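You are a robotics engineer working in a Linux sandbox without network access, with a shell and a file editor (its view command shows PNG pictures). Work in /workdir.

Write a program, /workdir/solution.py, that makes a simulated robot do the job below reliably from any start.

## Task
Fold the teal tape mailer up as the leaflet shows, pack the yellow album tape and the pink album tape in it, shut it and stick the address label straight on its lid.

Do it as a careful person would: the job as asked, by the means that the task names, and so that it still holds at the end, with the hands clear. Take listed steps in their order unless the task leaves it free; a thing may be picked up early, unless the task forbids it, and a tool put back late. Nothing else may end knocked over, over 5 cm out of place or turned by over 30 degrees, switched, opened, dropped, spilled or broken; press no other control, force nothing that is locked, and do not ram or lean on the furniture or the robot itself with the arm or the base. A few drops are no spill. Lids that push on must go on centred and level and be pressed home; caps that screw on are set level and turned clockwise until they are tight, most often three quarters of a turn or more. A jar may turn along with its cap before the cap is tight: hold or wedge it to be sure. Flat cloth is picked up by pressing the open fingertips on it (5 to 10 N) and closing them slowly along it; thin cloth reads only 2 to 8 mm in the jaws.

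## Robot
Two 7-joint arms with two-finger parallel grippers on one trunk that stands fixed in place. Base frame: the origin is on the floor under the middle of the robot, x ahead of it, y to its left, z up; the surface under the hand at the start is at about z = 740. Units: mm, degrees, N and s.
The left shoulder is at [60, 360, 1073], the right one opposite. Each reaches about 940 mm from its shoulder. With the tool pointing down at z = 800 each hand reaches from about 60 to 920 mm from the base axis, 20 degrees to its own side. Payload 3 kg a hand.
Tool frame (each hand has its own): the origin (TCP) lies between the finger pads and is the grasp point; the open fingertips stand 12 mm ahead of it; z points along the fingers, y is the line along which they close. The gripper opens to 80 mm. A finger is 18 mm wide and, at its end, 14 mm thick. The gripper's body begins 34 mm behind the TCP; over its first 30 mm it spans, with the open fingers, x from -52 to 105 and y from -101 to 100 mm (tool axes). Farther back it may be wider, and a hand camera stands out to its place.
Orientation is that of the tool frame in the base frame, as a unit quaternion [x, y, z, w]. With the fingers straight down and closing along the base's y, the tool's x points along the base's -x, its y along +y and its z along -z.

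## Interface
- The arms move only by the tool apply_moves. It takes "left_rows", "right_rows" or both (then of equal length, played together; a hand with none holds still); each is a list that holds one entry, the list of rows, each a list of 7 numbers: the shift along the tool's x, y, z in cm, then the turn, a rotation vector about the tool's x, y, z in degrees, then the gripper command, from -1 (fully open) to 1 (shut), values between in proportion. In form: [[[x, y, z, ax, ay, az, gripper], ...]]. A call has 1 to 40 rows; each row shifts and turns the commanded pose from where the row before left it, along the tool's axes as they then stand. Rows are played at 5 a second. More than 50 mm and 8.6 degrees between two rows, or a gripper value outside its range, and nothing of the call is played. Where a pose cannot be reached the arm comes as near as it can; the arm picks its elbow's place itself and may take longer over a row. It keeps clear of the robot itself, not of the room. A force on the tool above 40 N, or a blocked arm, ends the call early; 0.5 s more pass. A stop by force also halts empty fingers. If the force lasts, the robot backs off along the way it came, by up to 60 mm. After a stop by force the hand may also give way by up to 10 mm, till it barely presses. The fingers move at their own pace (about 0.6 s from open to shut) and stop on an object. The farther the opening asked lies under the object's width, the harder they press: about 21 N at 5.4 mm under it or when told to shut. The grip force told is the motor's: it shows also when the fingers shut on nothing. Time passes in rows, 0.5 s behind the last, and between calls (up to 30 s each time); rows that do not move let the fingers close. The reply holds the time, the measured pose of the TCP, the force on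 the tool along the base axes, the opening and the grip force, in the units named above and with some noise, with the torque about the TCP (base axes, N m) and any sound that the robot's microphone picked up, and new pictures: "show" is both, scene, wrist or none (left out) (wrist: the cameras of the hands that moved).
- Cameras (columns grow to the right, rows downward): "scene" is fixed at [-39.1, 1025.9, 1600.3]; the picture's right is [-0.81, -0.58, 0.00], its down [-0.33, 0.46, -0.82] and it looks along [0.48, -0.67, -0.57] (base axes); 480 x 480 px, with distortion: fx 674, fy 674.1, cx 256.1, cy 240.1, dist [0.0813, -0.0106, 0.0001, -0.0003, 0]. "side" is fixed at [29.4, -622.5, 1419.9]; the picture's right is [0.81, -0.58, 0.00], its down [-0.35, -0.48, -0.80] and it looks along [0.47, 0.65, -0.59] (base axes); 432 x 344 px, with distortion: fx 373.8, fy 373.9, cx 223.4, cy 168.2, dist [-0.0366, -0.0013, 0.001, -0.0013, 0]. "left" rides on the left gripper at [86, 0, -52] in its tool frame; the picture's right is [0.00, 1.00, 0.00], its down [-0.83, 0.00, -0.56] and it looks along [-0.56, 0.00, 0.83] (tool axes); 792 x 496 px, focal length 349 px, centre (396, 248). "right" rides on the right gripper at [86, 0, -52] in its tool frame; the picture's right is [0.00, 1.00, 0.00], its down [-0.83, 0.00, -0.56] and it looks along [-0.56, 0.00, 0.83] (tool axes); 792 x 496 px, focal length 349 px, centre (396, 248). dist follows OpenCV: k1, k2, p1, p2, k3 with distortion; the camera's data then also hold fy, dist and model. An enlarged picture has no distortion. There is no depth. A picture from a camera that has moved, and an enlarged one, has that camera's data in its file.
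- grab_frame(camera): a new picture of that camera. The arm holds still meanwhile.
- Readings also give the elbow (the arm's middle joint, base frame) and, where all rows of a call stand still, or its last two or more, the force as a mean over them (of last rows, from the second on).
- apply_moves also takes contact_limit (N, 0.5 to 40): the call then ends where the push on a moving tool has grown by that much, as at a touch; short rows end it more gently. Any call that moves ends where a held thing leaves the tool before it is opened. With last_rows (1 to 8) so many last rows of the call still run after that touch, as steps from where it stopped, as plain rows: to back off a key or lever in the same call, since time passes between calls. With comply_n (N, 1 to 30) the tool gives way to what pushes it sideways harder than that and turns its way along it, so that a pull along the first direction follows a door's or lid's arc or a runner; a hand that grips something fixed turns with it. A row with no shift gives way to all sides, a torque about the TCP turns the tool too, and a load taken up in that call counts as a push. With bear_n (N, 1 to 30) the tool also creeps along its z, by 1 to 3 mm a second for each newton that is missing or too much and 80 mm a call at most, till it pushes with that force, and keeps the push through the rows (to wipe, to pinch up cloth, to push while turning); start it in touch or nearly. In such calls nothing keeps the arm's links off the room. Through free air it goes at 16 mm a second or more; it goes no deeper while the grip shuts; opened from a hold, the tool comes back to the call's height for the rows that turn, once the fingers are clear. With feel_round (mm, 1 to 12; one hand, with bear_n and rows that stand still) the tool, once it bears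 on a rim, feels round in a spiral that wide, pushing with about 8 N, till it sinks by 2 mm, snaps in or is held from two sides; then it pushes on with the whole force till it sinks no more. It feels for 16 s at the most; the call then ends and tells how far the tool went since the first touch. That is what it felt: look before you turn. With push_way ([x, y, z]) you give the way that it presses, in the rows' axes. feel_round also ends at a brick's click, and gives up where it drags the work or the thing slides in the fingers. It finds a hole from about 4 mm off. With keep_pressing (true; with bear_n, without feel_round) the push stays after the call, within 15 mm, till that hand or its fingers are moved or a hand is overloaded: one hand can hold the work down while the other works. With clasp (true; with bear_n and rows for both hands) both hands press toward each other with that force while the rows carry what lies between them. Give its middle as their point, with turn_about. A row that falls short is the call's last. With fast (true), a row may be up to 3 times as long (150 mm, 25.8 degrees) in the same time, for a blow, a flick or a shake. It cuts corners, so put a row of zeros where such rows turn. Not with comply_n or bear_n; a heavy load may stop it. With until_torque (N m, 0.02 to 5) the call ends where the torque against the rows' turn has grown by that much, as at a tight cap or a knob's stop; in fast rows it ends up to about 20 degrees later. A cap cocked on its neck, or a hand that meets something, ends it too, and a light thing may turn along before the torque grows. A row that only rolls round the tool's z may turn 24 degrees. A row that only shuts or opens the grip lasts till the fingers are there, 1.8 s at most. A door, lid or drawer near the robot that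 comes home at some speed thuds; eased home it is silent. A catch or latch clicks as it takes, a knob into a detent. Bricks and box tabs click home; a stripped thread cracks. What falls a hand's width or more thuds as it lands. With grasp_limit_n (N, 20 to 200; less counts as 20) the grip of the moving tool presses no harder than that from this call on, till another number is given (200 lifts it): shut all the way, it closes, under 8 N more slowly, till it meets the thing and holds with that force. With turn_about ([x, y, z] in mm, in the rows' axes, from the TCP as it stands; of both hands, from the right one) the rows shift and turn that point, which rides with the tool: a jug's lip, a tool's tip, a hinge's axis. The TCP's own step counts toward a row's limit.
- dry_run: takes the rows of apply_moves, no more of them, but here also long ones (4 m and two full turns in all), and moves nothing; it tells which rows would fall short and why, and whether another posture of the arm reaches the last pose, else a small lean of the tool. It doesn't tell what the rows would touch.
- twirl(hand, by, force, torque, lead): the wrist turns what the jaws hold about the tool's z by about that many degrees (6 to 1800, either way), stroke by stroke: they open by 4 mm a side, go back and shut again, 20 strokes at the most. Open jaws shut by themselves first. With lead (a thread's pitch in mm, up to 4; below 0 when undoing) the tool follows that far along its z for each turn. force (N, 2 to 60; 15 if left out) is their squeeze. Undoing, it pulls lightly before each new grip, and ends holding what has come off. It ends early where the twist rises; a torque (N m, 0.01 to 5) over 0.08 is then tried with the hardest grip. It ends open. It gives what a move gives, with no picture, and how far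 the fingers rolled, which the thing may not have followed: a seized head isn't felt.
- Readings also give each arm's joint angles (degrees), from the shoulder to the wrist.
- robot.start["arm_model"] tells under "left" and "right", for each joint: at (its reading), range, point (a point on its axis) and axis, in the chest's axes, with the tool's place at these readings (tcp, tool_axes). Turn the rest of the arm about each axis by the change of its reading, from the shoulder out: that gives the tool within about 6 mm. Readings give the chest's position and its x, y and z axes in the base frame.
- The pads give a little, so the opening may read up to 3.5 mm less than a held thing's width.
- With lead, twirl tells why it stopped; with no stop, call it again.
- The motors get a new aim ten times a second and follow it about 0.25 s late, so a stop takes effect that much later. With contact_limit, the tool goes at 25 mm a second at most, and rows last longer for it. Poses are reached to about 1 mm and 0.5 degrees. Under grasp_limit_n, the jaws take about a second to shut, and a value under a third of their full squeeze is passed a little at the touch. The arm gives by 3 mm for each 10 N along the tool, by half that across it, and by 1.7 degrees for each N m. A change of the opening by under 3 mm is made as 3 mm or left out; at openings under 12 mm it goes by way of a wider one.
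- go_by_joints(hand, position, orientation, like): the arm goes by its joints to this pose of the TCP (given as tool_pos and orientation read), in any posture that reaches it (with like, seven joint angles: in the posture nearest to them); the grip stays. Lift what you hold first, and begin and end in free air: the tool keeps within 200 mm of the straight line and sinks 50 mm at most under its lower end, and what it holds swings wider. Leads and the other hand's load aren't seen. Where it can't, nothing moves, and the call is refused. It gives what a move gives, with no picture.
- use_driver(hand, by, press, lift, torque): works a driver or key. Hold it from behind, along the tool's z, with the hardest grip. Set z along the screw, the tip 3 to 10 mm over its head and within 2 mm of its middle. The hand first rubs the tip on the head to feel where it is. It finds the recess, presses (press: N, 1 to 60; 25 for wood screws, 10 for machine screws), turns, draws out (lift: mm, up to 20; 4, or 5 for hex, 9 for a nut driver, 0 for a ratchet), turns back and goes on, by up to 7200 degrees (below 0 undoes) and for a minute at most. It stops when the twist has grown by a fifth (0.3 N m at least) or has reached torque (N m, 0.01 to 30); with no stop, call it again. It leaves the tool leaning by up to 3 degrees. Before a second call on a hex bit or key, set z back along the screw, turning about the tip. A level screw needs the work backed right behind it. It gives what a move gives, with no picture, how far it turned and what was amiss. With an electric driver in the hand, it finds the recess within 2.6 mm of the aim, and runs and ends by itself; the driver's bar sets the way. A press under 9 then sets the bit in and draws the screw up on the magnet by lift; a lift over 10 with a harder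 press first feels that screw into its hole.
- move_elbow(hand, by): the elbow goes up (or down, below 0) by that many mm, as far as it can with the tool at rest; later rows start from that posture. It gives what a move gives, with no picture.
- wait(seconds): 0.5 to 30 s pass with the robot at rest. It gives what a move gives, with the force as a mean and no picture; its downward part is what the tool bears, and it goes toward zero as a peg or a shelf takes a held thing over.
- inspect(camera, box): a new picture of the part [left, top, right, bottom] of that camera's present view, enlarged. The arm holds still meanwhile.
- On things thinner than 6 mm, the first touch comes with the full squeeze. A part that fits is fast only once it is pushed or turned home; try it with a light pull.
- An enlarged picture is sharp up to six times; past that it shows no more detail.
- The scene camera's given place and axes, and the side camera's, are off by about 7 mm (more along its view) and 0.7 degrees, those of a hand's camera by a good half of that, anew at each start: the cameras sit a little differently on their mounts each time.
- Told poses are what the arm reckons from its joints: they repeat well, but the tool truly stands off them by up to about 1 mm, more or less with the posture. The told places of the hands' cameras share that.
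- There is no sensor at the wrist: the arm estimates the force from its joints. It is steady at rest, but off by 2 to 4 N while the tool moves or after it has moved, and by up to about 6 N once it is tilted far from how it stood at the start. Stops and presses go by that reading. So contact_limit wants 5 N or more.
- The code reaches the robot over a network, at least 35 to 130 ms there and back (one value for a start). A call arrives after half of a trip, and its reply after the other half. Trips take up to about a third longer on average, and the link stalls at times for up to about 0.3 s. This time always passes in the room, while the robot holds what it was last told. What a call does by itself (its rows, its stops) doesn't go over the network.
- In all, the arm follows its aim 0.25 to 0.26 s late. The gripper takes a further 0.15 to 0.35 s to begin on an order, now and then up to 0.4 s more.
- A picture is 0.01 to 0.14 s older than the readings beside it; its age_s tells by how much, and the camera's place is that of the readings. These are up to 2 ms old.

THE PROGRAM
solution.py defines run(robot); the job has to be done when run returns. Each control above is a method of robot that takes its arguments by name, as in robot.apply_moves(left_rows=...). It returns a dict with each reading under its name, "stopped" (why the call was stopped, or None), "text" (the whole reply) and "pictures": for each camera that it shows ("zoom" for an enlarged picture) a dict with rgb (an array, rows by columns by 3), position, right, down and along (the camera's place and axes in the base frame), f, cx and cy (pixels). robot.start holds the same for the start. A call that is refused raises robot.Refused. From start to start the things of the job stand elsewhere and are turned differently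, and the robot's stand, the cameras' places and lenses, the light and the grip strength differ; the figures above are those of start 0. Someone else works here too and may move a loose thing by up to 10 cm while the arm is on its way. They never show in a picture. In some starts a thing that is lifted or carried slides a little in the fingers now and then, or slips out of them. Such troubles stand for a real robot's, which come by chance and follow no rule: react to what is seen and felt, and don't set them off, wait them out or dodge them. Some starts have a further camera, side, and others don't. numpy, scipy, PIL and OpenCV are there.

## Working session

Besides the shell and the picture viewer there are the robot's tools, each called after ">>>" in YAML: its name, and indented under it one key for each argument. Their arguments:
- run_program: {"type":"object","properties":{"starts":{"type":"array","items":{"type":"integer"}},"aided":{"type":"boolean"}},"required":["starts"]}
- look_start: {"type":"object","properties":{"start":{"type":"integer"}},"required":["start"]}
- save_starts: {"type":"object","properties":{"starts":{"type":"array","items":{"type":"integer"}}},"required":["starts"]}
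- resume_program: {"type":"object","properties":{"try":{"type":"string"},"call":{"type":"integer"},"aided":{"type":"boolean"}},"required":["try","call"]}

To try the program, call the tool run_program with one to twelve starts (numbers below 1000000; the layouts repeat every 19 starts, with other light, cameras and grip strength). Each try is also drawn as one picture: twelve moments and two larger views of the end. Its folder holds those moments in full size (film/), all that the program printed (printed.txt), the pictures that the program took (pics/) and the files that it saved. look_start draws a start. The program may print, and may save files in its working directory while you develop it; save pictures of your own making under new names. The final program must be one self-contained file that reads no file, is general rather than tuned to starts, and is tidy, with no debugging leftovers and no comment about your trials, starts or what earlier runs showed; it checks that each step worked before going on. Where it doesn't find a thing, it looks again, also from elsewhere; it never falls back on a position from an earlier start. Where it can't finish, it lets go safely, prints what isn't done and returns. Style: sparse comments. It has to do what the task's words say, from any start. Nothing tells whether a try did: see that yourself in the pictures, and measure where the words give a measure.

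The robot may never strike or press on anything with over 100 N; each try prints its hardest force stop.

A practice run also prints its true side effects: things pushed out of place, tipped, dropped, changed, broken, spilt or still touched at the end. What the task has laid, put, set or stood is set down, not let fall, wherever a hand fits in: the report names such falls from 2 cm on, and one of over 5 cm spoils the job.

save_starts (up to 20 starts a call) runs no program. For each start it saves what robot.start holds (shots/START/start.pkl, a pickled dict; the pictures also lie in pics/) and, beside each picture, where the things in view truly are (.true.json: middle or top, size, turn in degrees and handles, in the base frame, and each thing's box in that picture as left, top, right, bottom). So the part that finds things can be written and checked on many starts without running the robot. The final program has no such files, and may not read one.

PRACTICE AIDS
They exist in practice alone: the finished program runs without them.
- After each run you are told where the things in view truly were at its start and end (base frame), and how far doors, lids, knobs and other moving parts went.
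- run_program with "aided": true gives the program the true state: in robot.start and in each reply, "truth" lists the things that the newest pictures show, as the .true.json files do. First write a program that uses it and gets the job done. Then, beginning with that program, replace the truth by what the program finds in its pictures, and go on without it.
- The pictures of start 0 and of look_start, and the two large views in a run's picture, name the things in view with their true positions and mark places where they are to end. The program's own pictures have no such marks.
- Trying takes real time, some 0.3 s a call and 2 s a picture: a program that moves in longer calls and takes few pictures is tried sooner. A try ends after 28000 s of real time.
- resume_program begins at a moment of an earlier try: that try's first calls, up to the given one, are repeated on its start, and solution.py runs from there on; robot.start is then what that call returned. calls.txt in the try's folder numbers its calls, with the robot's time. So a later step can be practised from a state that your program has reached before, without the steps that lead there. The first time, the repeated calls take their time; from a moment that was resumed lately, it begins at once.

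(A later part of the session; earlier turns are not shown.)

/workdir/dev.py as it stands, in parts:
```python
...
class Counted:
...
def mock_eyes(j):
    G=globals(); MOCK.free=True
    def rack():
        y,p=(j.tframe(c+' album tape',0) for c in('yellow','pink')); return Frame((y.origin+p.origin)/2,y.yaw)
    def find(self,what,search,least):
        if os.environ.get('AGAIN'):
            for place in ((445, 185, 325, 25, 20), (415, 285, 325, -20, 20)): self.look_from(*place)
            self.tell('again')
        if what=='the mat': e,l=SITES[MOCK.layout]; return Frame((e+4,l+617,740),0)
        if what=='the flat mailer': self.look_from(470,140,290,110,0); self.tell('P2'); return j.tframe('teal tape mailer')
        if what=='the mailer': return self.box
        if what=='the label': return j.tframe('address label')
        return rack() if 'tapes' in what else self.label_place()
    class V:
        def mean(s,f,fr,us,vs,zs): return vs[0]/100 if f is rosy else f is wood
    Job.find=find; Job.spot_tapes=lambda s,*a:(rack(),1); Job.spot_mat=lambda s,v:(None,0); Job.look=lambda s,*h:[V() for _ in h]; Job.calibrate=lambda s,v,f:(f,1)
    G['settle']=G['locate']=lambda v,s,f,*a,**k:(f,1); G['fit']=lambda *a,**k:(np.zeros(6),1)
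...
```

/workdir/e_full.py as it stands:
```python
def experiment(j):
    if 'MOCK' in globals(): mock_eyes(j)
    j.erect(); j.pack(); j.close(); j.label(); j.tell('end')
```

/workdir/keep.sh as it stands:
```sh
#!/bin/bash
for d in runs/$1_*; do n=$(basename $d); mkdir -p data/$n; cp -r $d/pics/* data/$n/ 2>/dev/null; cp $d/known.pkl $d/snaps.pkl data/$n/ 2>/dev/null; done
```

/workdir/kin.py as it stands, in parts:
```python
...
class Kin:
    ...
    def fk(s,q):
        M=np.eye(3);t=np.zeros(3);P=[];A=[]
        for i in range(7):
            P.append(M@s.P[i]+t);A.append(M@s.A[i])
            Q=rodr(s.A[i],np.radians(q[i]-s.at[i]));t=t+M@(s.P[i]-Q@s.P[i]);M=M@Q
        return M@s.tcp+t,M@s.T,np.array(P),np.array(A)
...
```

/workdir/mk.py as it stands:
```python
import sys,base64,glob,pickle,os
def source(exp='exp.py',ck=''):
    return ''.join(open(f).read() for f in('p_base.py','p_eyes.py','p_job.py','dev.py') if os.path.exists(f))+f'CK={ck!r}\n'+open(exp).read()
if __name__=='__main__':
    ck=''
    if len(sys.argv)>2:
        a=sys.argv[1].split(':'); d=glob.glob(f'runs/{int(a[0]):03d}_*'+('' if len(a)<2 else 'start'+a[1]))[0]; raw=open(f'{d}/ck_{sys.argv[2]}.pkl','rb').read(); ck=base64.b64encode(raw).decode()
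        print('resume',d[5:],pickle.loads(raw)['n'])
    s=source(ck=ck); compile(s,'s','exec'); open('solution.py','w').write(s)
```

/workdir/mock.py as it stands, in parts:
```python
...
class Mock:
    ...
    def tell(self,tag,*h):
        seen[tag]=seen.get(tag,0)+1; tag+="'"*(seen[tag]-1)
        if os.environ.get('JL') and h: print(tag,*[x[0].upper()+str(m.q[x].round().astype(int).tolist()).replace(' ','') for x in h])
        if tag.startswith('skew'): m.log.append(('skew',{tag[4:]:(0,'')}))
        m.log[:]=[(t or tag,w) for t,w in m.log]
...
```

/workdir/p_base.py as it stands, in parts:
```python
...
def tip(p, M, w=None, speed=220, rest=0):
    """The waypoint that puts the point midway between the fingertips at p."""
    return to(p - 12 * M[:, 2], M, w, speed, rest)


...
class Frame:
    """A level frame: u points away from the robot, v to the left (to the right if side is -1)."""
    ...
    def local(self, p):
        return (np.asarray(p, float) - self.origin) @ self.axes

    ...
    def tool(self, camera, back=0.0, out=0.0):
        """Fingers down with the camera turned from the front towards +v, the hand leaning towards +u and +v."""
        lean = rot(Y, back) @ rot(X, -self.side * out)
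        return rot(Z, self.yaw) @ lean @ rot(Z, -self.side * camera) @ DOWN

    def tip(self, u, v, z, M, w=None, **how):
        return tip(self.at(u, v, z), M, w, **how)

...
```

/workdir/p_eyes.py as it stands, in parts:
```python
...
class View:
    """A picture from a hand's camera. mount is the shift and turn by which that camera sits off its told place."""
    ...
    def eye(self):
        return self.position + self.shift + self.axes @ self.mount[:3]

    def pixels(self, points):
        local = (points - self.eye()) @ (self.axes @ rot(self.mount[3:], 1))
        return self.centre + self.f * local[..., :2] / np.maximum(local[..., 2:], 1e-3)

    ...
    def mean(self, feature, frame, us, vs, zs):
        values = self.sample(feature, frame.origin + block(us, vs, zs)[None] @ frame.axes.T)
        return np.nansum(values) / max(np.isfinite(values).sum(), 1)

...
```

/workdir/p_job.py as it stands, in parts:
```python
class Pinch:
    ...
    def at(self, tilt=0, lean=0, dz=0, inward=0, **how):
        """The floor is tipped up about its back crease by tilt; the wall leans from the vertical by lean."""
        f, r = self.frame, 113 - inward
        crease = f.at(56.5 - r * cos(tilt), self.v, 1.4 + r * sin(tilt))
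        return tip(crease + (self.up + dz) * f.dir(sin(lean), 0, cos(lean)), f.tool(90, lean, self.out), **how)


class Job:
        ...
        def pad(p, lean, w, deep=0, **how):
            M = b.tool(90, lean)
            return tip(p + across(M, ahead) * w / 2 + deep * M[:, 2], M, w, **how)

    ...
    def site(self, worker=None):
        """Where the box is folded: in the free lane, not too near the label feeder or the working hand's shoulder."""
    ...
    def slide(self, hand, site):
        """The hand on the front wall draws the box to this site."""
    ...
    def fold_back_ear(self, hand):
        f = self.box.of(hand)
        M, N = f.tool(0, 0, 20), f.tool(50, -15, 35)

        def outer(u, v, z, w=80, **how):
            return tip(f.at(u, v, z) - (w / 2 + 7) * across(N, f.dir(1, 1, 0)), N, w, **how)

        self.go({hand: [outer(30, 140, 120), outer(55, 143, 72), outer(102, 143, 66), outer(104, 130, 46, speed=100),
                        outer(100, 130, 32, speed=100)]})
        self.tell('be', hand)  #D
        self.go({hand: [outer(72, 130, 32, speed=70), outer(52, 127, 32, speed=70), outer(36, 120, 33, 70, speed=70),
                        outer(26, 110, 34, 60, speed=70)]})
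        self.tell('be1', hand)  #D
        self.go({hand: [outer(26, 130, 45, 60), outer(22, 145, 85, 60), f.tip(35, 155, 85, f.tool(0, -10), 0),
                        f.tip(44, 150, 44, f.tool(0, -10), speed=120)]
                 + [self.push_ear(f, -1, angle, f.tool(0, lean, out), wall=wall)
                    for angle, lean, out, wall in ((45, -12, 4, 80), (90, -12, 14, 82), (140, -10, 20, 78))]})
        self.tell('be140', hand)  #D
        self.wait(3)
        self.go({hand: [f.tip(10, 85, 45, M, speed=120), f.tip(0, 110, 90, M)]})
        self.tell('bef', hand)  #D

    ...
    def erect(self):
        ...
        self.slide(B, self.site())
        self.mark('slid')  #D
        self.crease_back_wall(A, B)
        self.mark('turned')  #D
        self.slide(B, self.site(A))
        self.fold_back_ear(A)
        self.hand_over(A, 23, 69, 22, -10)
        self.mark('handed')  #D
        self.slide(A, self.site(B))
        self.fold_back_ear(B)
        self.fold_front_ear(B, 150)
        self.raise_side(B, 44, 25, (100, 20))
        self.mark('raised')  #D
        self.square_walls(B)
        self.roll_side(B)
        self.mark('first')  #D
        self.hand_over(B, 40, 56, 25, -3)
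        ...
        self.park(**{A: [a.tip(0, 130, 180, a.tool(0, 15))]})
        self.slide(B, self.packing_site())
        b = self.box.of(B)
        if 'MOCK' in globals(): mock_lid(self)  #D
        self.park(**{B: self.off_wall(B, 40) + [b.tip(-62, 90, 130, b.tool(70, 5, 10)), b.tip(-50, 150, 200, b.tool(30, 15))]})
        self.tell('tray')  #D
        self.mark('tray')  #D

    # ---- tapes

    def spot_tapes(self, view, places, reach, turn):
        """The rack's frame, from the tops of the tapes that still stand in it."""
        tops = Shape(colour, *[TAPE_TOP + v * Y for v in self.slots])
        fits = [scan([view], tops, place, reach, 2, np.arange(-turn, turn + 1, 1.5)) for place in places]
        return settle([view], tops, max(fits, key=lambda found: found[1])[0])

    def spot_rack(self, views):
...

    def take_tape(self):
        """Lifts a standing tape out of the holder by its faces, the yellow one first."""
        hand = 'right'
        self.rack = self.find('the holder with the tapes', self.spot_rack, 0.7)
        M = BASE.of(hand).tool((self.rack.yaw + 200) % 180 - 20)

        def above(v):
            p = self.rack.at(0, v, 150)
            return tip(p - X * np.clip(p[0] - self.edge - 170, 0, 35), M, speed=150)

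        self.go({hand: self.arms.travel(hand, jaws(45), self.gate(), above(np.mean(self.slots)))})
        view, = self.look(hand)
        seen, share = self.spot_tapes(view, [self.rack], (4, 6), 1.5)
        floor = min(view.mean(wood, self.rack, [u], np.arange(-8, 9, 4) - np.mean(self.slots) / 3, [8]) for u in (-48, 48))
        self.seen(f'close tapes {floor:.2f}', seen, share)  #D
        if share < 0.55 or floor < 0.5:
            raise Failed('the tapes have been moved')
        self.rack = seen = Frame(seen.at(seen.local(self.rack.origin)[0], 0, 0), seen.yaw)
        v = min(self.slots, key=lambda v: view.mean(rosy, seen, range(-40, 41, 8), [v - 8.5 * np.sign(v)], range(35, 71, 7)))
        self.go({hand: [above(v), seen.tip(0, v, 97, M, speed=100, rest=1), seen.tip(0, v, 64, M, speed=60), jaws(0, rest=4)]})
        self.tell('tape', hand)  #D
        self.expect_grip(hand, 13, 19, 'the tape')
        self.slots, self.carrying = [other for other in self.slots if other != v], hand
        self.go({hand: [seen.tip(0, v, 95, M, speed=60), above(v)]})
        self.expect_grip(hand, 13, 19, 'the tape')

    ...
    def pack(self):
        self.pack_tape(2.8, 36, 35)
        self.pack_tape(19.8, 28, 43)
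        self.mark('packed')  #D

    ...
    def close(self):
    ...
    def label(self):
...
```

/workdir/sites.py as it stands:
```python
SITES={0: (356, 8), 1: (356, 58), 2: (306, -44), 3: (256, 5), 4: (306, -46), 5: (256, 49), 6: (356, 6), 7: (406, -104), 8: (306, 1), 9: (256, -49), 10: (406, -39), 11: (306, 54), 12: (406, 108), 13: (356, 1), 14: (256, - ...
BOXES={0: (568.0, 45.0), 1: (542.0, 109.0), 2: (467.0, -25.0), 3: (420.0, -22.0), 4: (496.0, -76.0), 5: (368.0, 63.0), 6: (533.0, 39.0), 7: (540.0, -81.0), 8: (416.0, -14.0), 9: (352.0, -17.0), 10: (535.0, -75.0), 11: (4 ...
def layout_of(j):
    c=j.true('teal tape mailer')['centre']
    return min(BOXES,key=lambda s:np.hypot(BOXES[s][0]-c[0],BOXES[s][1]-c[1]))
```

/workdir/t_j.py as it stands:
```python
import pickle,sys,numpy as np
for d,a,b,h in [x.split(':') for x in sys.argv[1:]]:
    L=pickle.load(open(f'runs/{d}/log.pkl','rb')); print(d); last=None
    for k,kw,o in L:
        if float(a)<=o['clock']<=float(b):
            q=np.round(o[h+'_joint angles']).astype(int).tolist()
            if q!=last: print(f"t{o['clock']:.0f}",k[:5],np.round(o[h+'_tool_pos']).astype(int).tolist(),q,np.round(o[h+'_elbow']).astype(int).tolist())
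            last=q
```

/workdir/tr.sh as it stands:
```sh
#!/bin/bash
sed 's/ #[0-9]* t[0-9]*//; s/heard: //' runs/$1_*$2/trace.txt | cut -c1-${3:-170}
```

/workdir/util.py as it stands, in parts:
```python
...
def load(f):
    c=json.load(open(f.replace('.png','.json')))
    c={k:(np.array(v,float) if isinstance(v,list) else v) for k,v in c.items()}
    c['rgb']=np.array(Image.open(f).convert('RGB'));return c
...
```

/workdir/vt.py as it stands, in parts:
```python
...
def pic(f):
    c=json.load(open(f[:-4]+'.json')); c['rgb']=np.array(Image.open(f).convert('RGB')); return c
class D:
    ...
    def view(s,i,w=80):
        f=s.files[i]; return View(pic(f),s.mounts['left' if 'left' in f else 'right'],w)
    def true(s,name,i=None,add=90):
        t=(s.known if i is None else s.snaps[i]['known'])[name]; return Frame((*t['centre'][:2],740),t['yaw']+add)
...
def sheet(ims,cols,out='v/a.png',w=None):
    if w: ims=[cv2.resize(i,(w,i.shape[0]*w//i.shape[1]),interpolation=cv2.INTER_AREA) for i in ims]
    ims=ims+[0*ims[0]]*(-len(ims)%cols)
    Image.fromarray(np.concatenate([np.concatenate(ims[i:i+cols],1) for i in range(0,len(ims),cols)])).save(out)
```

>>> resume_program:
  try: "091_start116"
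  call: 60
  aided: true

```text
start 116: the program ran to its end; ended at 167 s after 30 calls; force stops 1, the hardest at 41 N; side effects: tape mailer front is still touched; tape mailer right inner is still touched; tape mailer left back ear is still touched; picture: runs/099_start116/film.png
truly, at the start (base frame, mm): teal tape mailer middle [467.0, -25.0, 741.0], turned -100.0 degrees; yellow album tape middle [525.0, -407.0, 783.0], turned 100.0 degrees; teal tape mailer inside top [471.0, -25.0, 743.0], turned -100.0 degrees; pink album tape middle [456.0, -419.0, 783.0], turned 100.0 degrees; address label middle [462.0, 330.0, 815.0], turned -60.0 degrees; teal tape mailer right inner wall middle [435.0, -208.0, 741.0], turned to 0.0 degrees (shut 90.0, open 0.0); tape holder middle [490.0, -413.0, 751.0], turned 100.0 degrees; teal tape mailer right wall top middle [441.0, -175.0, 741.0], turned to 0.0 degrees (shut 90.0, open 0.0); teal tape mailer left back ear middle [570.0, 69.0, 741.0], turned to 0.0 degrees (shut 90.0, open 0.0); teal tape mailer right outer wall middle [446.0, -142.0, 741.0], turned to -0.0 degrees (shut 90.0, open 0.0); teal tape mailer left lid wing middle [654.0, 44.0, 741.0], turned to 0.0 degrees (shut 90.0, open 0.0); mailer leaflet middle [711.0, 331.0, 873.0], turned -90.0 degrees; teal tape mailer right back ear middle [532.0, -148.0, 741.0], turned to 0.0 degrees (shut 90.0, open 0.0); teal tape mailer left wall top middle [493.0, 126.0, 741.0], turned to 0.0 degrees (shut 90.0, open 0.0); teal tape mailer left inner wall middle [498.0, 159.0, 741.0], turned to 0.0 degrees (shut 90.0, open 0.0); teal tape mailer left outer wall middle [487.0, 93.0, 741.0], turned to -0.0 degrees (shut 90.0, open 0.0)
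truly, at the end (base frame, mm): teal tape mailer middle [469.0, -50.0, 745.0], turned -89.0 degrees; yellow album tape middle [525.0, -407.0, 783.0], turned 100.0 degrees; teal tape mailer inside top [473.0, -50.0, 746.0], turned -89.0 degrees; pink album tape middle [456.0, -419.0, 783.0], turned 100.0 degrees; address label middle [462.0, 330.0, 815.0], turned -60.0 degrees; teal tape mailer right inner wall middle [472.0, -119.0, 780.0], turned to 66.5 degrees (shut 90.0, open 0.0); teal tape mailer right outer wall middle [472.0, -139.0, 776.0], turned to 88.5 degrees (shut 90.0, open 0.0); teal tape mailer right front ear middle [441.0, -135.0, 776.0], turned to 89.4 degrees (shut 90.0, open 0.0); teal tape mailer right wall top middle [474.0, -136.0, 806.0], turned to 87.7 degrees (shut 90.0, open 0.0); teal tape mailer left front ear middle [412.0, 60.0, 777.0], turned to -1.5 degrees (shut 90.0, open 0.0); teal tape mailer right back ear middle [505.0, -134.0, 774.0], turned to 89.3 degrees (shut 90.0, open 0.0); teal tape mailer front wall middle [415.0, -50.0, 778.0], turned to 91.2 degrees (shut 90.0, open 0.0); teal tape mailer left outer wall middle [467.0, 69.0, 745.0], turned to 0.8 degrees (shut 90.0, open 0.0); teal tape mailer left back ear middle [503.0, 43.0, 773.0], turned to 74.4 degrees (shut 90.0, open 0.0); teal tape mailer back wall middle [528.0, -49.0, 772.0], turned to 87.3 degrees (shut 90.0, open 0.0); teal tape mailer left wall top middle [467.0, 103.0, 745.0], turned to 1.0 degrees (shut 90.0, open 0.0)
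truly, parts that move: teal tape mailer right inner wall turns from 90 (shut) to 0 (open) degrees: 0 at the start, 0 to 66.6 on the way, 66.5 at the end; teal tape mailer right wall top turns from 90 (shut) to 0 (open) degrees: 0 at the start, 0 to 87.7 on the way, 87.7 at the end; teal tape mailer left back ear turns from 90 (shut) to 0 (open) degrees: 0 at the start, 0 to 79 on the way, 74.4 at the end; teal tape mailer right outer wall turns from 90 (shut) to 0 (open) degrees: -0 at the start, -0 to 90.4 on the way, 88.5 at the end; teal tape mailer left lid wing turns from 90 (shut) to 0 (open) degrees: 0 at the start, -7.3 to 0.2 on the way, -0.9 at the end; teal tape mailer right back ear turns from 90 (shut) to 0 (open) degrees: 0 at the start, 0 to 90 on the way, 89.3 at the end; teal tape mailer left wall top turns from 90 (shut) to 0 (open) degrees: 0 at the start, 0 to 1 on the way, 1 at the end; teal tape mailer left inner wall turns from 90 (shut) to 0 (open) degrees: 0 at the start, 0 to 0 on the way, -0 at the end
```

```bash
cd /workdir; ./tr.sh 099 116 200
```

```text
u97 R(41,-29,203.5) F(-0,-0,1) w0.0 L(-60,69,23.7) F(-2,-1,0) w2.7 box(-1,0,2) y0 t1 bw=92 fw=81 lbe=70 lfe=-2 lid=7
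lean7 L(-54,69,27.4) F(-4,-2,4) w2.7 box(0,-1,4) y0 t2 bw=92 fw=92 lbe=70 lfe=-2 lid=10 llw=-7 tuck=7
square L(-54,69,27.6) F(-3,-0,6) w2.7 box(0,-2,4) y0 t3 bw=92 fw=92 lbe=71 lfe=-2
a R(-18,-148,111.2) F(1,-33,12) w32.8 L(-51,77,26.6) F(-2,25,6) w2.9 box(4,5,10) y0 t4 fw=92 lbe=74 lfe=-2 low=3 rbe=88 rfe=89 riw=14 rlw=10 row=58 rwt=12
v110 R(-22,-135,109.4) F(-2,-2,2) w36.1 L(-53,69,27.5) F(-2,1,7) w2.7 box(3,-1,8) y1 t4 fw=92 lbe=78 lfe=-2 low=3 rbe=89 riw=5 rlw=6 row=77 rwt=6
v106 R(-22,-131,109.7) F(-2,-1,1) w36.1 L(-53,69,27.5) F(-2,1,7) w2.7 box(3,-1,8) y1 t4 fw=92 lbe=79 lfe=-2 low=3 riw=5 rlw=6 row=79 rwt=5
v102 R(-22,-126,110.0) F(-2,-1,1) w36.1 L(-53,69,27.6) F(-2,1,7) w2.7 box(3,-1,8) y1 t4 fw=92 lbe=79 lfe=-2 low=3 riw=4 rlw=6 row=82 rwt=5
v98 R(-22,-123,110.1) F(-1,-1,1) w36.1 L(-53,69,27.6) F(-2,1,7) w2.7 box(3,-1,8) y1 t4 fw=92 lbe=79 lfe=-2 low=3 riw=4 rlw=7 row=84 rwt=4
v(86, 108) R(-22,-111,104.3) F(-1,0,3) w36.1 L(-53,70,27.4) F(-2,2,6) w2.7 box(3,-1,8) y1 t3 fw=92 lbe=79 lfe=-2 low=3 riw=5 rlw=7 row=90 rwt=7
v(77, 96) R(-16,-101,92.3) F(-4,-2,6) w36.1 L(-53,69,27.2) F(-1,-1,6) w2.7 box(3,-1,7) y1 t3 fw=92 lbe=79 lfe=-2 low=2 riw=13 rlw=7 rwt=23
v(63, 85) R(-7,-88,81.3) F(-4,-1,4) w36.1 L(-52,69,27.5) F(-1,0,6) w2.7 box(3,-1,8) y1 t3 fw=92 lbe=79 lfe=-2 low=3 riw=10 rlw=7 rwt=57
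v(52, 68) R(-5,-77,66.1) F(-3,-3,6) w36.1 L(-53,70,26.7) F(0,-0,6) w2.7 box(3,0,4) y1 t2 fw=92 lbe=77 lfe=-2 riw=24 rlw=7 rwt=69
  ! 84 stopped in row 4 (right hand): the force on the tool passed its limit at 41 N (the reading
v(47, 47) R(-4,-74,44.9) F(-1,1,4) w39.3 L(-52,69,28.6) F(1,-1,12) w2.7 box(4,0,5) y1 t3 bw=87 fw=91 lbe=74 lfe=-2 riw=54 row=88 rwt=77
v(50, 36) R(-2,-75,36.2) F(-3,-0,5) w36.3 L(-52,69,28.7) F(1,-2,12) w2.7 box(4,-1,5) y1 t3 bw=87 lbe=74 lfe=-2 riw=64 row=87 rwt=80
v(52, 23) R(-1,-77,25.3) F(-3,1,3) w36.3 L(-52,69,28.8) F(2,-3,12) w2.7 box(4,-1,5) y1 t3 bw=87 lbe=74 lfe=-2 riw=67 row=88 rwt=88
```

```bash
cd /workdir; python3 t_j.py 091_start129:85:135:right 088_start110:85:135:right; python3 - <<'E'
import pickle
L=pickle.load(open('runs/091_start129/log.pkl','rb'))
for i,(k,kw,o) in enumerate(L):
    if o['stopped'] and 'blocked' in o['stopped']:
        print(len(kw['right_rows'][0]),o['text'][-700:]); print(o['left_joint angles'],o['left_elbow'])
E
./tr.sh 091 129 120 | head -12
```

```text
091_start129
t86 apply [314, -153, 785] [-93, -14, 146, 162, 55, 10, -91] [113, -219, 1363]
t90 apply [314, -153, 785] [-93, -14, 146, 162, 55, 10, -90] [113, -219, 1363]
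t95 apply [314, -153, 785] [-93, -14, 145, 162, 55, 10, -90] [113, -219, 1363]
t100 apply [314, -153, 785] [-92, -14, 146, 163, 55, 10, -91] [113, -218, 1363]
t106 apply [343, -228, 871] [-108, 26, 115, 171, -4, 24, 16] [99, -483, 1373]
t107 apply [400, -329, 1076] [-127, 33, 137, 139, -16, 86, 23] [30, -492, 1370]
t109 go_by [399, -328, 1076] [-89, 75, 118, 135, -43, 110, 56] [138, -653, 1193]
t115 apply [417, -228, 899] [-96, 37, 89, 167, -42, 8, -17] [121, -559, 1325]
t116 apply [417, -222, 889] [-91, 37, 82, 167, -44, 2, -20] [139, -560, 1319]
t120 apply [407, -249, 940] [-113, 48, 100, 170, -42, 19, -22] [46, -600, 1294]
t123 apply [399, -328, 1077] [-125, 35, 136, 139, -17, 87, 24] [32, -502, 1366]
t126 go_by [399, -328, 1077] [-89, 75, 118, 135, -43, 110, 56] [138, -653, 1195]
088_start110
t86 apply [315, -157, 787] [-90, -14, 143, 163, 56, 10, -92] [110, -219, 1363]
t93 apply [315, -157, 786] [-90, -14, 143, 163, 56, 10, -91] [110, -218, 1363]
t98 apply [315, -157, 786] [-90, -14, 143, 163, 56, 10, -92] [110, -218, 1363]
t109 apply [342, -231, 872] [-32, -21, 56, 166, 61, 46, -29] [37, -265, 1384]
t110 apply [399, -333, 1078] [-47, -35, 44, 139, 19, 88, -16] [11, -224, 1366]
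t114 go_by [399, -332, 1076] [-90, 75, 118, 135, -43, 110, 56] [134, -654, 1194]
t121 apply [488, -209, 789] [-51, 46, 46, 151, -36, -11, -35] [273, -530, 1253]
t123 apply [424, -195, 789] [-44, 40, 41, 161, -33, -23, -35] [278, -497, 1274]
t128 apply [463, -171, 796] [-24, 27, 37, 154, -16, -9, 23] [264, -395, 1326]
t133 apply [430, -212, 840] [-66, 25, 72, 159, -19, 12, 23] [195, -469, 1350]
17 angles: [-36.8, 77.2, 66.8, 138.9, -118.0, 46.6, 20.1]
left_elbow: [358.2, 487.7, 1110.9]
right_tool_pos: [416.8, -227.9, 899.1]
right_orientation: [-0.394, 0.876, 0.199, 0.193]
right_force: [-1.5, -1.5, 0.7]
right_moment: [0.1, 0.1, 0.15]
right_width: 79.8
right_grip_force: 0.1
right_joint angles: [-96.3, 36.8, 88.6, 167.2, -42.4, 7.5, -16.6]
right_elbow: [121.2, -558.9, 1324.9]
right joints allow a turn about the tool's z of: [210.0, -10.0]
chest position: [-0.3, 0.0, 1073.0]
chest axes: [[1.0, 0.0001, 0.0003], [-0.0001, 1.0, 0.0], [-0.0003, 0.0, 1.0]]
stops so far: 1
stopped in row 11 (right hand): the arm was blocked (arm near the robot's body); the commanded pose is now the measured one
[-36.8, 77.2, 66.8, 138.9, -118.0, 46.6, 20.1] [358.2, 487.7, 1110.9]
26 w: [358.0, 487.1, 1111.1]
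right_tool_pos: [416.7, -222.5, 888.8]
right_orientation: [-0.413, 0.86, 0.211, 0.214]
right_force: [-0.6, -1.3, -2.1]
right_moment: [0.12, 0.04, 0.28]
right_width: 79.8
right_grip_force: 0.1
right_joint angles: [-90.7, 36.7, 81.7, 167.2, -44.0, 2.4, -20.1]
right_elbow: [138.9, -560.1, 1319.0]
left joints allow a turn about the tool's z of: [320.0, -100.0]
right joints allow a turn about the tool's z of: [220.0, 0.0]
chest position: [-0.2, -0.1, 1073.0]
chest axes: [[1.0, 0.0, 0.0001], [0.0, 1.0, 0.0001], [-0.0001, -0.0001, 1.0]]
stops so far: 2
stopped in row 5 (right hand): the arm was blocked (arm near the robot's body); the commanded pose is now the measured one
[-36.6, 77.2, 66.9, 138.9, -118.0, 46.7, 20.5] [358.0, 487.1, 1111.1]
  > the mat 0.75 (210,516,0)
  > the flat mailer 0.98 (387,-55,-7) err(0.7,2.4,-0.0)
  > the mat again 0.73 (210,524,0)
  > the label 1.00 (273,284,21) err(0.4,3.0,0.5)
  > close flat mailer 0.90 (387,-54,-7) err(0.6,3.2,0.1)
  > final flat mailer 0.98 (387,-55,-7) err(0.8,2.2,-0.1)
hold L(100,22,7.3) F(-2,3,21) w79.8 box(0,-2,2) y0 t0
push R(-130,-25,0.9) F(-12,-5,2) w0.0 box(0,-2,2) y0 t0
shove R(-107,-26,82.2) F(-8,-2,2) w0.0 box(7,-2,27) y0 t26 bw=26 fw=8
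hop R(-108,-60,12.5) F(-0,-1,-1) w44.1 box(2,-2,7) y0 t5 bw=5
scoop R(-52,-60,115.3) F(-2,-1,-0) w44.4 box(13,-2,40) y0 t37 bw=33 fw=5 lid=4
pinch L(102,21,8.1) F(0,2,22) w79.8 R(-57,-59,90.5) F(8,1,-1) w2.9 box(10,-3,37) y0 t33 bw=28 fw=20 lid=4
```

```bash
cd /workdir; cat kin.py | head -40; cat > t_near.py <<'E'
import pickle,glob,numpy as np,sys
from geo import *
st=pickle.load(open('shots/15/start.pkl','rb')); K={h:Kin(h,st) for h in('left','right')}
out=[]
for d in sorted(glob.glob('runs/08[3-9]*/log.pkl')+glob.glob('runs/091*/log.pkl')):
    for k,kw,o in pickle.load(open(d,'rb')):
        for h in K:
            q=np.array(o[h+'_joint angles']); x,M,P,A=K[h].fk(q)
            b=bool(o['stopped'] and 'blocked' in o['stopped'] and h in o['stopped'])
            if q[3]>163 or b: out.append((round(np.linalg.norm(P[5]-P[1])),d[5:-8],h[0],round(o['clock']),q.round().astype(int).tolist(),b and o['stopped'][40:90]))
out.sort(); seen=set()
for r in out:
    key=(r[1],r[2],r[0]//3)
    if (key not in seen and r[0]<245) or r[5]: print(*r)
    seen.add(key)
print(K['right'].rng.tolist())
E
python3 t_near.py | head -50
```

```text
import numpy as np,pickle
from scipy.spatial.transform import Rotation as R
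S=pickle.load(open('/workdir/shots/0/start.pkl','rb'))
def rodr(a,t):
    K=np.array([[0,-a[2],a[1]],[a[2],0,-a[0]],[-a[1],a[0],0]]);return np.eye(3)+np.sin(t)*K+(1-np.cos(t))*K@K
class Kin:
    def __init__(s,h,start=S):
        m=start['arm_model'][h];s.at=np.array(m['at']);s.rng=np.array(m['range']);c=np.array([0,0,1073.])
        s.P=np.array(m['point'])+c;s.A=np.array(m['axis']);s.A/=np.linalg.norm(s.A,axis=1)[:,None]
        s.tcp=np.array(m['tcp'])+c;s.T=R.from_matrix(np.array(m['tool_axes']).T).as_matrix()
    def fk(s,q):
        M=np.eye(3);t=np.zeros(3);P=[];A=[]
        for i in range(7):
            P.append(M@s.P[i]+t);A.append(M@s.A[i])
            Q=rodr(s.A[i],np.radians(q[i]-s.at[i]));t=t+M@(s.P[i]-Q@s.P[i]);M=M@Q
        return M@s.tcp+t,M@s.T,np.array(P),np.array(A)
    def ik(s,p,M,q,it=60,q0=None):
        q=np.array(q,float)
        for _ in range(it):
            x,N,P,A=s.fk(q);e=np.r_[(p-x)/300,R.from_matrix(M@N.T).as_rotvec()]
            if np.linalg.norm(e)<1e-4:break
            J=np.r_[np.cross(A,x-P).T/300,A.T]
            m=np.minimum(q-s.rng[:,0],s.rng[:,1]-q);w=np.clip(m/25,0.02,1)
            Jw=J*w;d=w*(Jw.T@np.linalg.solve(Jw@Jw.T+1e-4*np.eye(6),e))
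            d*=min(1,0.3/np.abs(d).max());q=np.clip(q+np.degrees(d),s.rng[:,0],s.rng[:,1])
        return q,np.linalg.norm(e)
    def track(s,p,M,q,n=12):
        x,N,_,_=s.fk(q);rv=R.from_matrix(M@N.T).as_rotvec()
        for k in range(1,n+1): q,e=s.ik(x+(p-x)*k/n,R.from_rotvec(rv*k/n).as_matrix()@N,q,25)
        return q,e
def lower(K,q,by):
    p,M,P,A=K.fk(q);z0=P[3][2];q=np.array(q,float)
    for _ in range(400):
        x,N,P,A=K.fk(q)
        if (P[3][2]-z0)*np.sign(by)>=abs(by): break
        J=np.r_[np.cross(A,x-P).T/300,A.T];n=np.linalg.svd(J)[2][-1]
        g=np.cross(A[:3],P[3]-P[:3])@n[:3] if False else sum(n[i]*np.cross(A[i],P[3]-P[i]) for i in range(3))
        s=np.sign(g[2]*by) if abs(g[2])>40 or by>0 else np.sign(g[1]*K.P[0,1])
        r,e=K.ik(p,M,q+s*n*1.5,20)
        if e>1e-3: break
214 083_start72 r 103 [-130, 17, 154, 174, 41, 17, -14] False
214 086_start72 r 106 [-136, 17, 157, 174, 41, 19, -16] False
226 088_start110 r 300 [-16, -48, 50, 172, 74, 60, -114] False
228 091_start129 r 106 [-108, 26, 115, 171, -4, 24, 16] False
231 091_start128 r 258 [-118, 6, 90, 171, -35, 11, 3] False
232 088_start109 r 272 [-116, 7, 88, 170, -35, 11, 4] False
236 091_start129 r 120 [-113, 48, 100, 170, -42, 19, -22] False
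242 091_start128 r 259 [-148, 42, 116, 169, -54, 48, 17] False
243 088_start109 r 275 [-147, 42, 116, 169, -54, 47, 17] False
251 091_start129 r 115 [-96, 37, 89, 167, -42, 8, -17] was blocked (arm near the robot's body); the comma
251 091_start129 r 116 [-91, 37, 82, 167, -44, 2, -20] as blocked (arm near the robot's body); the comman
[[-164.0, 164.0], [-99.0, 99.0], [-164.0, 164.0], [6.0, 174.0], [-164.0, 164.0], [-33.0, 179.0], [-209.0, 119.0]]
```

```bash
cd /workdir; python3 - <<'E'
s=open('p_job.py').read()
s=s.replace("[outer(30, 140, 120), outer(55, 143, 72),","[f.tip(25, 115, 140, f.tool(50, 0, 30), 80), outer(55, 143, 72),")
open('p_job.py','w').write(s)
E
cat > e_rest.py <<'E'
def experiment(j):
    self=j; A,B='left','right'; j.carrying=None
    src=[l for l in SRC.split('\n')]
    exec('\n'.join(l[8:] for l in src),globals(),dict(self=j,A=A,B=B))
    j.pack(); j.close(); j.label(); j.tell('end')
E
python3 - <<'E'
s=open('/workdir/p_job.py').read()
a=s.index("        self.slide(A, self.site(B))"); b=s.index("    # ---- tapes")
open('/workdir/e_rest.py','a').write('SRC='+repr(s[a:b]))
E
cat sites.py e_full.py > exp.py; ONLY="be be' be1 be1'" LIM=8 python3 mock.py exp.py | cut -c1-250; cat sites.py e_rest.py > exp.py; python3 mk.py 91:129 handed
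```

```text
be | L:labelfe l5p [15:7]
be1 | L:labelfe l5p [15:3]
be' | R:picksup body [15]
be1' | R:picksup body [15:2]
resume 091_start129 48
```

>>> resume_program:
  try: "091_start129"
  call: 48
  aided: true

```text
start 129: the program ran to its end; ended at 503 s after 165 calls; force stops 0; side effects: none; picture: runs/100_start129/film.png
truly, at the start (base frame, mm): teal tape mailer middle [386.0, -57.0, 741.0], turned -97.0 degrees; yellow album tape middle [417.0, -445.0, 783.0], turned 135.0 degrees; teal tape mailer inside top [390.0, -57.0, 743.0], turned -97.0 degrees; pink album tape middle [367.0, -494.0, 783.0], turned 135.0 degrees; address label middle [274.0, 281.0, 815.0], turned -69.0 degrees; teal tape mailer left lid wing middle [570.0, 21.0, 741.0], turned to 0.0 degrees (shut 90.0, open 0.0); pickup leaflet middle [626.0, -470.0, 873.0], turned 90.0 degrees; teal tape mailer lid middle [558.0, -78.0, 741.0], turned to -0.0 degrees (shut 90.0, open 0.0); power tube middle [435.0, -607.0, 794.0], turned -90.0 degrees; teal tape mailer left back ear middle [485.0, 42.0, 741.0], turned to 0.0 degrees (shut 90.0, open 0.0); teal tape mailer tuck flap middle [639.0, -88.0, 741.0], turned to -0.0 degrees (shut 90.0, open 0.0); teal tape mailer back wall middle [473.0, -67.0, 741.0], turned to -0.0 degrees (shut 90.0, open 0.0); tape holder middle [392.0, -470.0, 751.0], turned 135.0 degrees; preamp tube middle [370.0, -607.0, 780.0], turned -90.0 degrees; red pole magnet middle [765.0, 1.0, 759.0], turned 90.0 degrees; blue pole magnet middle [765.0, 28.0, 759.0], turned 90.0 degrees
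truly, at the end (base frame, mm): teal tape mailer middle [369.0, -46.0, 741.0], turned -90.0 degrees; pink album tape middle [375.0, -44.0, 768.0], turned 88.0 degrees; address label middle [371.0, -61.0, 802.0], turned -90.0 degrees; teal tape mailer left wall top middle [369.0, 39.0, 803.0], turned to 82.8 degrees (shut 90.0, open 0.0); teal tape mailer left lid wing middle [370.0, 28.0, 778.0], turned to 97.5 degrees (shut 90.0, open 0.0); teal tape mailer left outer wall middle [369.0, 43.0, 772.0], turned to 89.6 degrees (shut 90.0, open 0.0); teal tape mailer left inner wall middle [369.0, 35.0, 773.0], turned to 96.5 degrees (shut 90.0, open 0.0); teal tape mailer left back ear middle [400.0, 39.0, 770.0], turned to 89.5 degrees (shut 90.0, open 0.0); teal tape mailer lid middle [370.0, -46.0, 800.0], turned to 91.5 degrees (shut 90.0, open 0.0); teal tape mailer right wall top middle [369.0, -131.0, 803.0], turned to 86.7 degrees (shut 90.0, open 0.0); mailer leaflet middle [595.0, 274.0, 873.0], turned -88.0 degrees; label feeder middle [309.0, 294.0, 777.0], turned -69.0 degrees; tape holder middle [392.0, -470.0, 751.0], turned 135.0 degrees; teal tape mailer back wall middle [425.0, -46.0, 772.0], turned to 90.9 degrees (shut 90.0, open 0.0); teal tape mailer right outer wall middle [369.0, -134.0, 772.0], turned to 89.6 degrees (shut 90.0, open 0.0); teal tape mailer right back ear middle [400.0, -131.0, 770.0], turned to 89.5 degrees (shut 90.0, open 0.0)
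truly, parts that move: teal tape mailer left lid wing turns from 90 (shut) to 0 (open) degrees: 0 at the start, -8.3 to 168 on the way, 97.5 at the end; teal tape mailer lid turns from 90 (shut) to 0 (open) degrees: -0 at the start, -3.1 to 91.5 on the way, 91.5 at the end; teal tape mailer left back ear turns from 90 (shut) to 0 (open) degrees: 0 at the start, 0 to 123.4 on the way, 89.5 at the end; teal tape mailer tuck flap turns from 90 (shut) to 0 (open) degrees: -0 at the start, -0.5 to 107.9 on the way, 88.1 at the end; teal tape mailer back wall turns from 90 (shut) to 0 (open) degrees: -0 at the start, -0 to 137.2 on the way, 90.9 at the end; teal tape mailer right inner wall turns from 90 (shut) to 0 (open) degrees: 0 at the start, 0 to 120.6 on the way, 92.6 at the end; teal tape mailer right wall top turns from 90 (shut) to 0 (open) degrees: 0 at the start, 0 to 86.8 on the way, 86.7 at the end; teal tape mailer right outer wall turns from 90 (shut) to 0 (open) degrees: -0 at the start, -1.5 to 103.6 on the way, 89.6 at the end
end t502 box(0,-3,1) y-0 t0 lid=92 liw=96 llw=98 lwt=83 rwt=87 ~A(2,-18,62)y-90t2 ~P(6,-1,28)y88t0 ~Y(6,-3,11)y88t0
```

```bash
cd /workdir; ./keep.sh 100 > /dev/null; ./tr.sh 100 129 130 | grep -v '^\[ck' | awk 'NR<8 || /!/ || /^press/ || /^sq8/ || /^c68/ || /again/ || /^end/ || /^fail/ || /skew/ || /label/'; python3 t_j.py 100_start129:100:135:right
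```

```text
slid L(-60,69,23.5) F(-1,0,2) w2.9 box(0,-6,2) y0 t0 bw=69 fw=79 lbe=69
be R(61,-106,39.5) F(0,-2,-1) w79.8 box(0,-5,2) y0 t1 bw=69 fw=79 lbe=69
be1 R(-4,-91,40.4) F(0,-3,-2) w60.3 box(-1,-6,2) y0 t1 fw=79 lbe=69 rbe=73
be140 R(34,-70,45.1) F(-1,-3,-0) w0.0 box(1,-5,2) y0 t1 bw=72 fw=79 lbe=69 rbe=137
bef R(-0,-110,90.2) F(-2,-1,1) w0.0 box(1,-5,2) y0 t1 fw=79 lbe=69 rbe=77
fe R(-28,-66,39.1) F(-1,-2,-1) w0.0 box(1,-5,2) y1 t1 bw=71 fw=79 lbe=69 rbe=77 rfe=147
fef R(0,-110,89.9) F(-1,0,-1) w0.0 box(1,-5,2) y0 t1 fw=79 lbe=69 rbe=77 rfe=83
sq8 R(1,-87,23.8) F(-2,-9,4) w10.7 box(3,-1,2) y2 t0 tab(81.8,4.0)o90.4 lbe=69 riw=118 rwt=62
press R(1,-92,19.7) F(-4,1,20) w13.9 box(1,-6,1) y0 t0 tab(81.1,2.3)o90.1 bw=83 lbe=69 riw=102 rwt=77
press R(0,-92,19.0) F(-3,2,26) w13.6 box(1,-6,2) y0 t0 tab(82.0,1.4)o90.0 bw=84 lbe=69 riw=95 rwt=86 click, click
sq8 L(0,83,25.5) F(2,-3,3) w10.7 box(-1,-4,2) y1 t0 tab(82.0,2.0)o90.4 liw=100 lwt=80 riw=92 rwt=87 click, click
press L(0,89,18.9) F(-1,-14,17) w16.5 box(-2,0,1) y1 t0 tab(82.0,1.9)o89.7 liw=99 lwt=82 riw=92 rwt=87
c68 1.8 L(-35,28,85.3) F(-1,0,1) w80.0 box(0,0,1) y0 t0 lid=66 llw=98 lwt=83 riw=93 rlw=98 rwt=87 tuck=108 ~P(6,1,28)y88t0 ~Y(6,0,
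  > the label 1.00 (274,284,21) err(1.1,2.6,0.3)
skewr0 R(-107,323,155.0) F(-1,-1,-0) w80.0 box(1,-3,1) y0 t0 liw=96 llw=98 lwt=83 tuck=88 ~P(7,-2,28)y88t0 ~Y(7,-3,11)y88t0
  > close label 1.00 (274,282,21) err(0.6,0.6,0.5)
  > the label on the lid 0.97 (372,-58,1) err(0.8,2.8,0.7)
end box(0,-3,1) y-0 t0 lid=92 liw=96 llw=98 lwt=83 rwt=87 ~A(2,-18,62)y-90t2 ~P(6,-1,28)y88t0 ~Y(6,-3,11)y88t0
100_start129
t111 apply [399, -328, 1076] [-89, 75, 118, 135, -43, 110, 56] [138, -653, 1194]
t115 apply [488, -205, 789] [-80, 83, 62, 142, -102, 30, 5] [188, -661, 1072]
t116 apply [423, -191, 790] [-84, 82, 59, 151, -115, 31, 15] [163, -670, 1073]
t121 apply [462, -167, 796] [-72, 80, 70, 145, -106, 49, 74] [232, -637, 1098]
t126 apply [429, -207, 842] [-83, 77, 78, 152, -85, 54, 64] [176, -660, 1128]
t130 apply [402, -164, 790] [-75, 82, 69, 151, -99, 54, 74] [216, -647, 1087]
t134 apply [430, -207, 841] [-84, 80, 78, 152, -87, 57, 64] [175, -663, 1112]
```

```bash
cd /workdir; cat > t_rosy.py <<'E'
from vt import *
ims=[];done=set()
def yellow(r,g,b): return (g-b)/(r+g+b+30)
for d in sorted(glob.glob('data/09[1]*')+glob.glob('data/088*')+glob.glob('data/086*')):
    o=D(d); S=o.snaps
    if not S: continue
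    files=o.files[-len(S):]
    ks=[k for k,s in enumerate(S) if s['line']=='take_tape']
    if not ks: continue
    k=ks[0]; s=S[k]; v=View(pic(files[k]),s['mount'],s['w'])
    y,p=(o.true(c+' album tape',3,0) for c in('yellow','pink')); f=Frame((y.origin+p.origin)/2,y.yaw); vy=np.sign(f.local(y.origin)[1])*35
    m=lambda F,vv,us=range(-40,41,8),zs=range(35,71,7): v.mean(F,f,us,[vv-8.5*np.sign(vv)],zs)
    print(o.start%19,o.start,'rosy Y %.3f P %.3f'%(m(rosy,vy),m(rosy,-vy)),'yel Y %.3f P %.3f'%(m(yellow,vy),m(yellow,-vy)),'BAD' if m(rosy,vy)>m(rosy,-vy)-.02 else '')
    if o.start%19 not in done:
        done.add(o.start%19); u,w=v.pixels(f.at(0,0,50)).astype(int); im=np.pad(v.rgb.astype(np.uint8),((150,150),(150,150),(0,0)))[w+10:w+290,u:u+300].copy()
        cv2.putText(im,str(o.start%19),(5,25),0,.9,(255,255,255),2); ims.append(im)
sheet(ims,5)
E
python3 t_rosy.py | sort -n | awk '{printf "%s | ", $0} NR%2==0{print ""}'
```

```text
0 114 rosy Y -0.009 P 0.110 yel Y 0.091 P 0.038  | 0 76 rosy Y -0.010 P 0.126 yel Y 0.090 P 0.027  | 
1 96 rosy Y -0.013 P 0.116 yel Y 0.081 P 0.042  | 2 116 rosy Y 0.036 P 0.132 yel Y 0.080 P 0.026  | 
2 78 rosy Y 0.008 P 0.055 yel Y 0.104 P 0.067  | 3 98 rosy Y -0.008 P 0.119 yel Y 0.111 P 0.055  | 
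4 118 rosy Y -0.007 P 0.166 yel Y 0.100 P 0.023  | 4 80 rosy Y -0.016 P 0.154 yel Y 0.104 P 0.029  | 
5 100 rosy Y -0.005 P 0.163 yel Y 0.107 P 0.042  | 5 119 rosy Y 0.003 P 0.170 yel Y 0.100 P 0.034  | 
6 101 rosy Y 0.002 P 0.143 yel Y 0.080 P 0.047  | 6 82 rosy Y -0.004 P 0.139 yel Y 0.092 P 0.049  | 
7 121 rosy Y 0.006 P 0.119 yel Y 0.083 P 0.052  | 7 83 rosy Y -0.012 P 0.133 yel Y 0.104 P 0.053  | 
8 103 rosy Y -0.018 P 0.110 yel Y 0.093 P 0.057  | 9 123 rosy Y -0.001 P 0.131 yel Y 0.078 P 0.027  | 
9 85 rosy Y -0.001 P 0.131 yel Y 0.091 P 0.050  | 10 105 rosy Y 0.022 P 0.058 yel Y 0.095 P 0.049  | 
10 67 rosy Y 0.014 P 0.045 yel Y 0.102 P 0.110  | 11 106 rosy Y 0.000 P 0.030 yel Y 0.093 P 0.025  | 
11 68 rosy Y -0.003 P 0.087 yel Y 0.085 P 0.060  | 12 126 rosy Y -0.032 P 0.117 yel Y 0.045 P 0.040  | 
12 88 rosy Y 0.001 P 0.148 yel Y 0.051 P 0.048  | 13 127 rosy Y 0.012 P 0.094 yel Y 0.065 P 0.053  | 
13 89 rosy Y 0.015 P 0.100 yel Y 0.054 P 0.061  | 14 109 rosy Y -0.027 P 0.130 yel Y 0.098 P 0.024  | 
14 128 rosy Y 0.001 P 0.162 yel Y 0.108 P 0.034  | 16 111 rosy Y 0.000 P 0.085 yel Y 0.115 P 0.063  | 
16 130 rosy Y 0.014 P 0.114 yel Y 0.091 P 0.045  | 17 112 rosy Y 0.003 P 0.142 yel Y 0.093 P 0.029  | 
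18 132 rosy Y 0.007 P -0.017 yel Y 0.050 P 0.038 BAD | 18 94 rosy Y 0.024 P -0.010 yel Y 0.070 P 0.051 BAD | 
```

View /workdir/v/a.png

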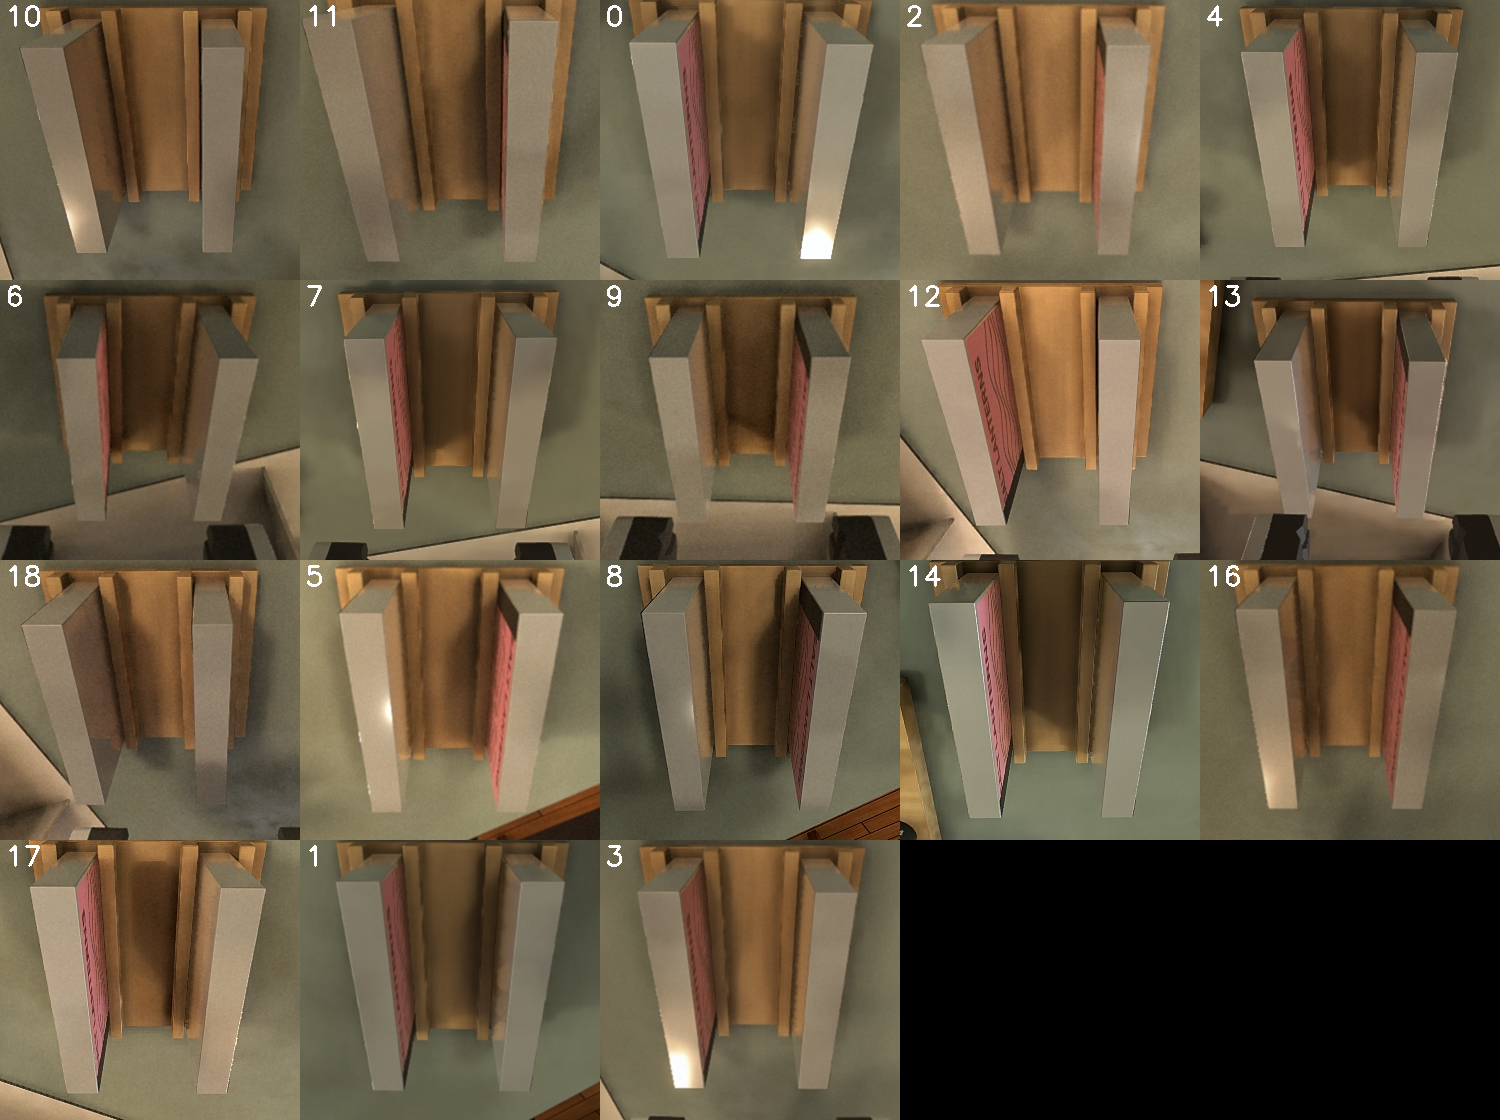

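```bash
cd /workdir; python3 - <<'E'
s=open('t_rosy.py').read()
a=s.index("    print(o.start%19"); 
s=s[:a]+'''    vv=max((-35,35),key=lambda q:abs(q-f.local(v.eye())[1])); r=m(rosy,vv)-v.mean(rosy,f,range(-40,41,8),[vv],[78])
    ims.append((vv==vy,round(float(r),3)))
print(sorted(r for y,r in ims if y)); print(sorted(r for y,r in ims if not y))
'''
open('t_rosy.py','w').write(s)
s=open('p_job.py').read()
s=s.replace('''        v = min(self.slots, key=lambda v: view.mean(rosy, seen, range(-40, 41, 8), [v - 8.5 * np.sign(v)], range(35, 71, 7)))
''','''        v = self.next_slot(view)
''')
s=s.replace('''    def take_tape(self):
        """Lifts a standing tape out of the holder by its faces, the yellow one first."""
''','''    def next_slot(self, view):
        """The yellow tape's slot while it is there, told by the colour of the inner face that is best in view."""
        v, along = max(self.slots, key=lambda v: abs(v - self.rack.local(view.eye())[1])), range(-40, 41, 8)
        pink = view.mean(rosy, self.rack, along, [v - 8.5 * np.sign(v)], range(35, 71, 7)) - view.mean(rosy, self.rack, along, [v], [78])
        return -v if pink > 0.06 and -v in self.slots else v

    def take_tape(self):
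        """Lifts a standing tape out of the holder by its faces."""
''')
open('p_job.py','w').write(s)
s=open('dev.py').read()
s=s.replace("    Job.find=find;","    Job.next_slot=lambda s,v:s.slots[0]\n    Job.find=find;")
open('dev.py','w').write(s)
E
python3 t_rosy.py
```

```text
[0.007, 0.012, 0.013, 0.013, 0.014, 0.014, 0.015, 0.016, 0.017, 0.018, 0.018, 0.019, 0.021, 0.022, 0.022, 0.024, 0.025, 0.026, 0.029, 0.031, 0.033, 0.043]
[0.105, 0.126, 0.133, 0.135, 0.148, 0.148, 0.151, 0.18, 0.183, 0.191]
```

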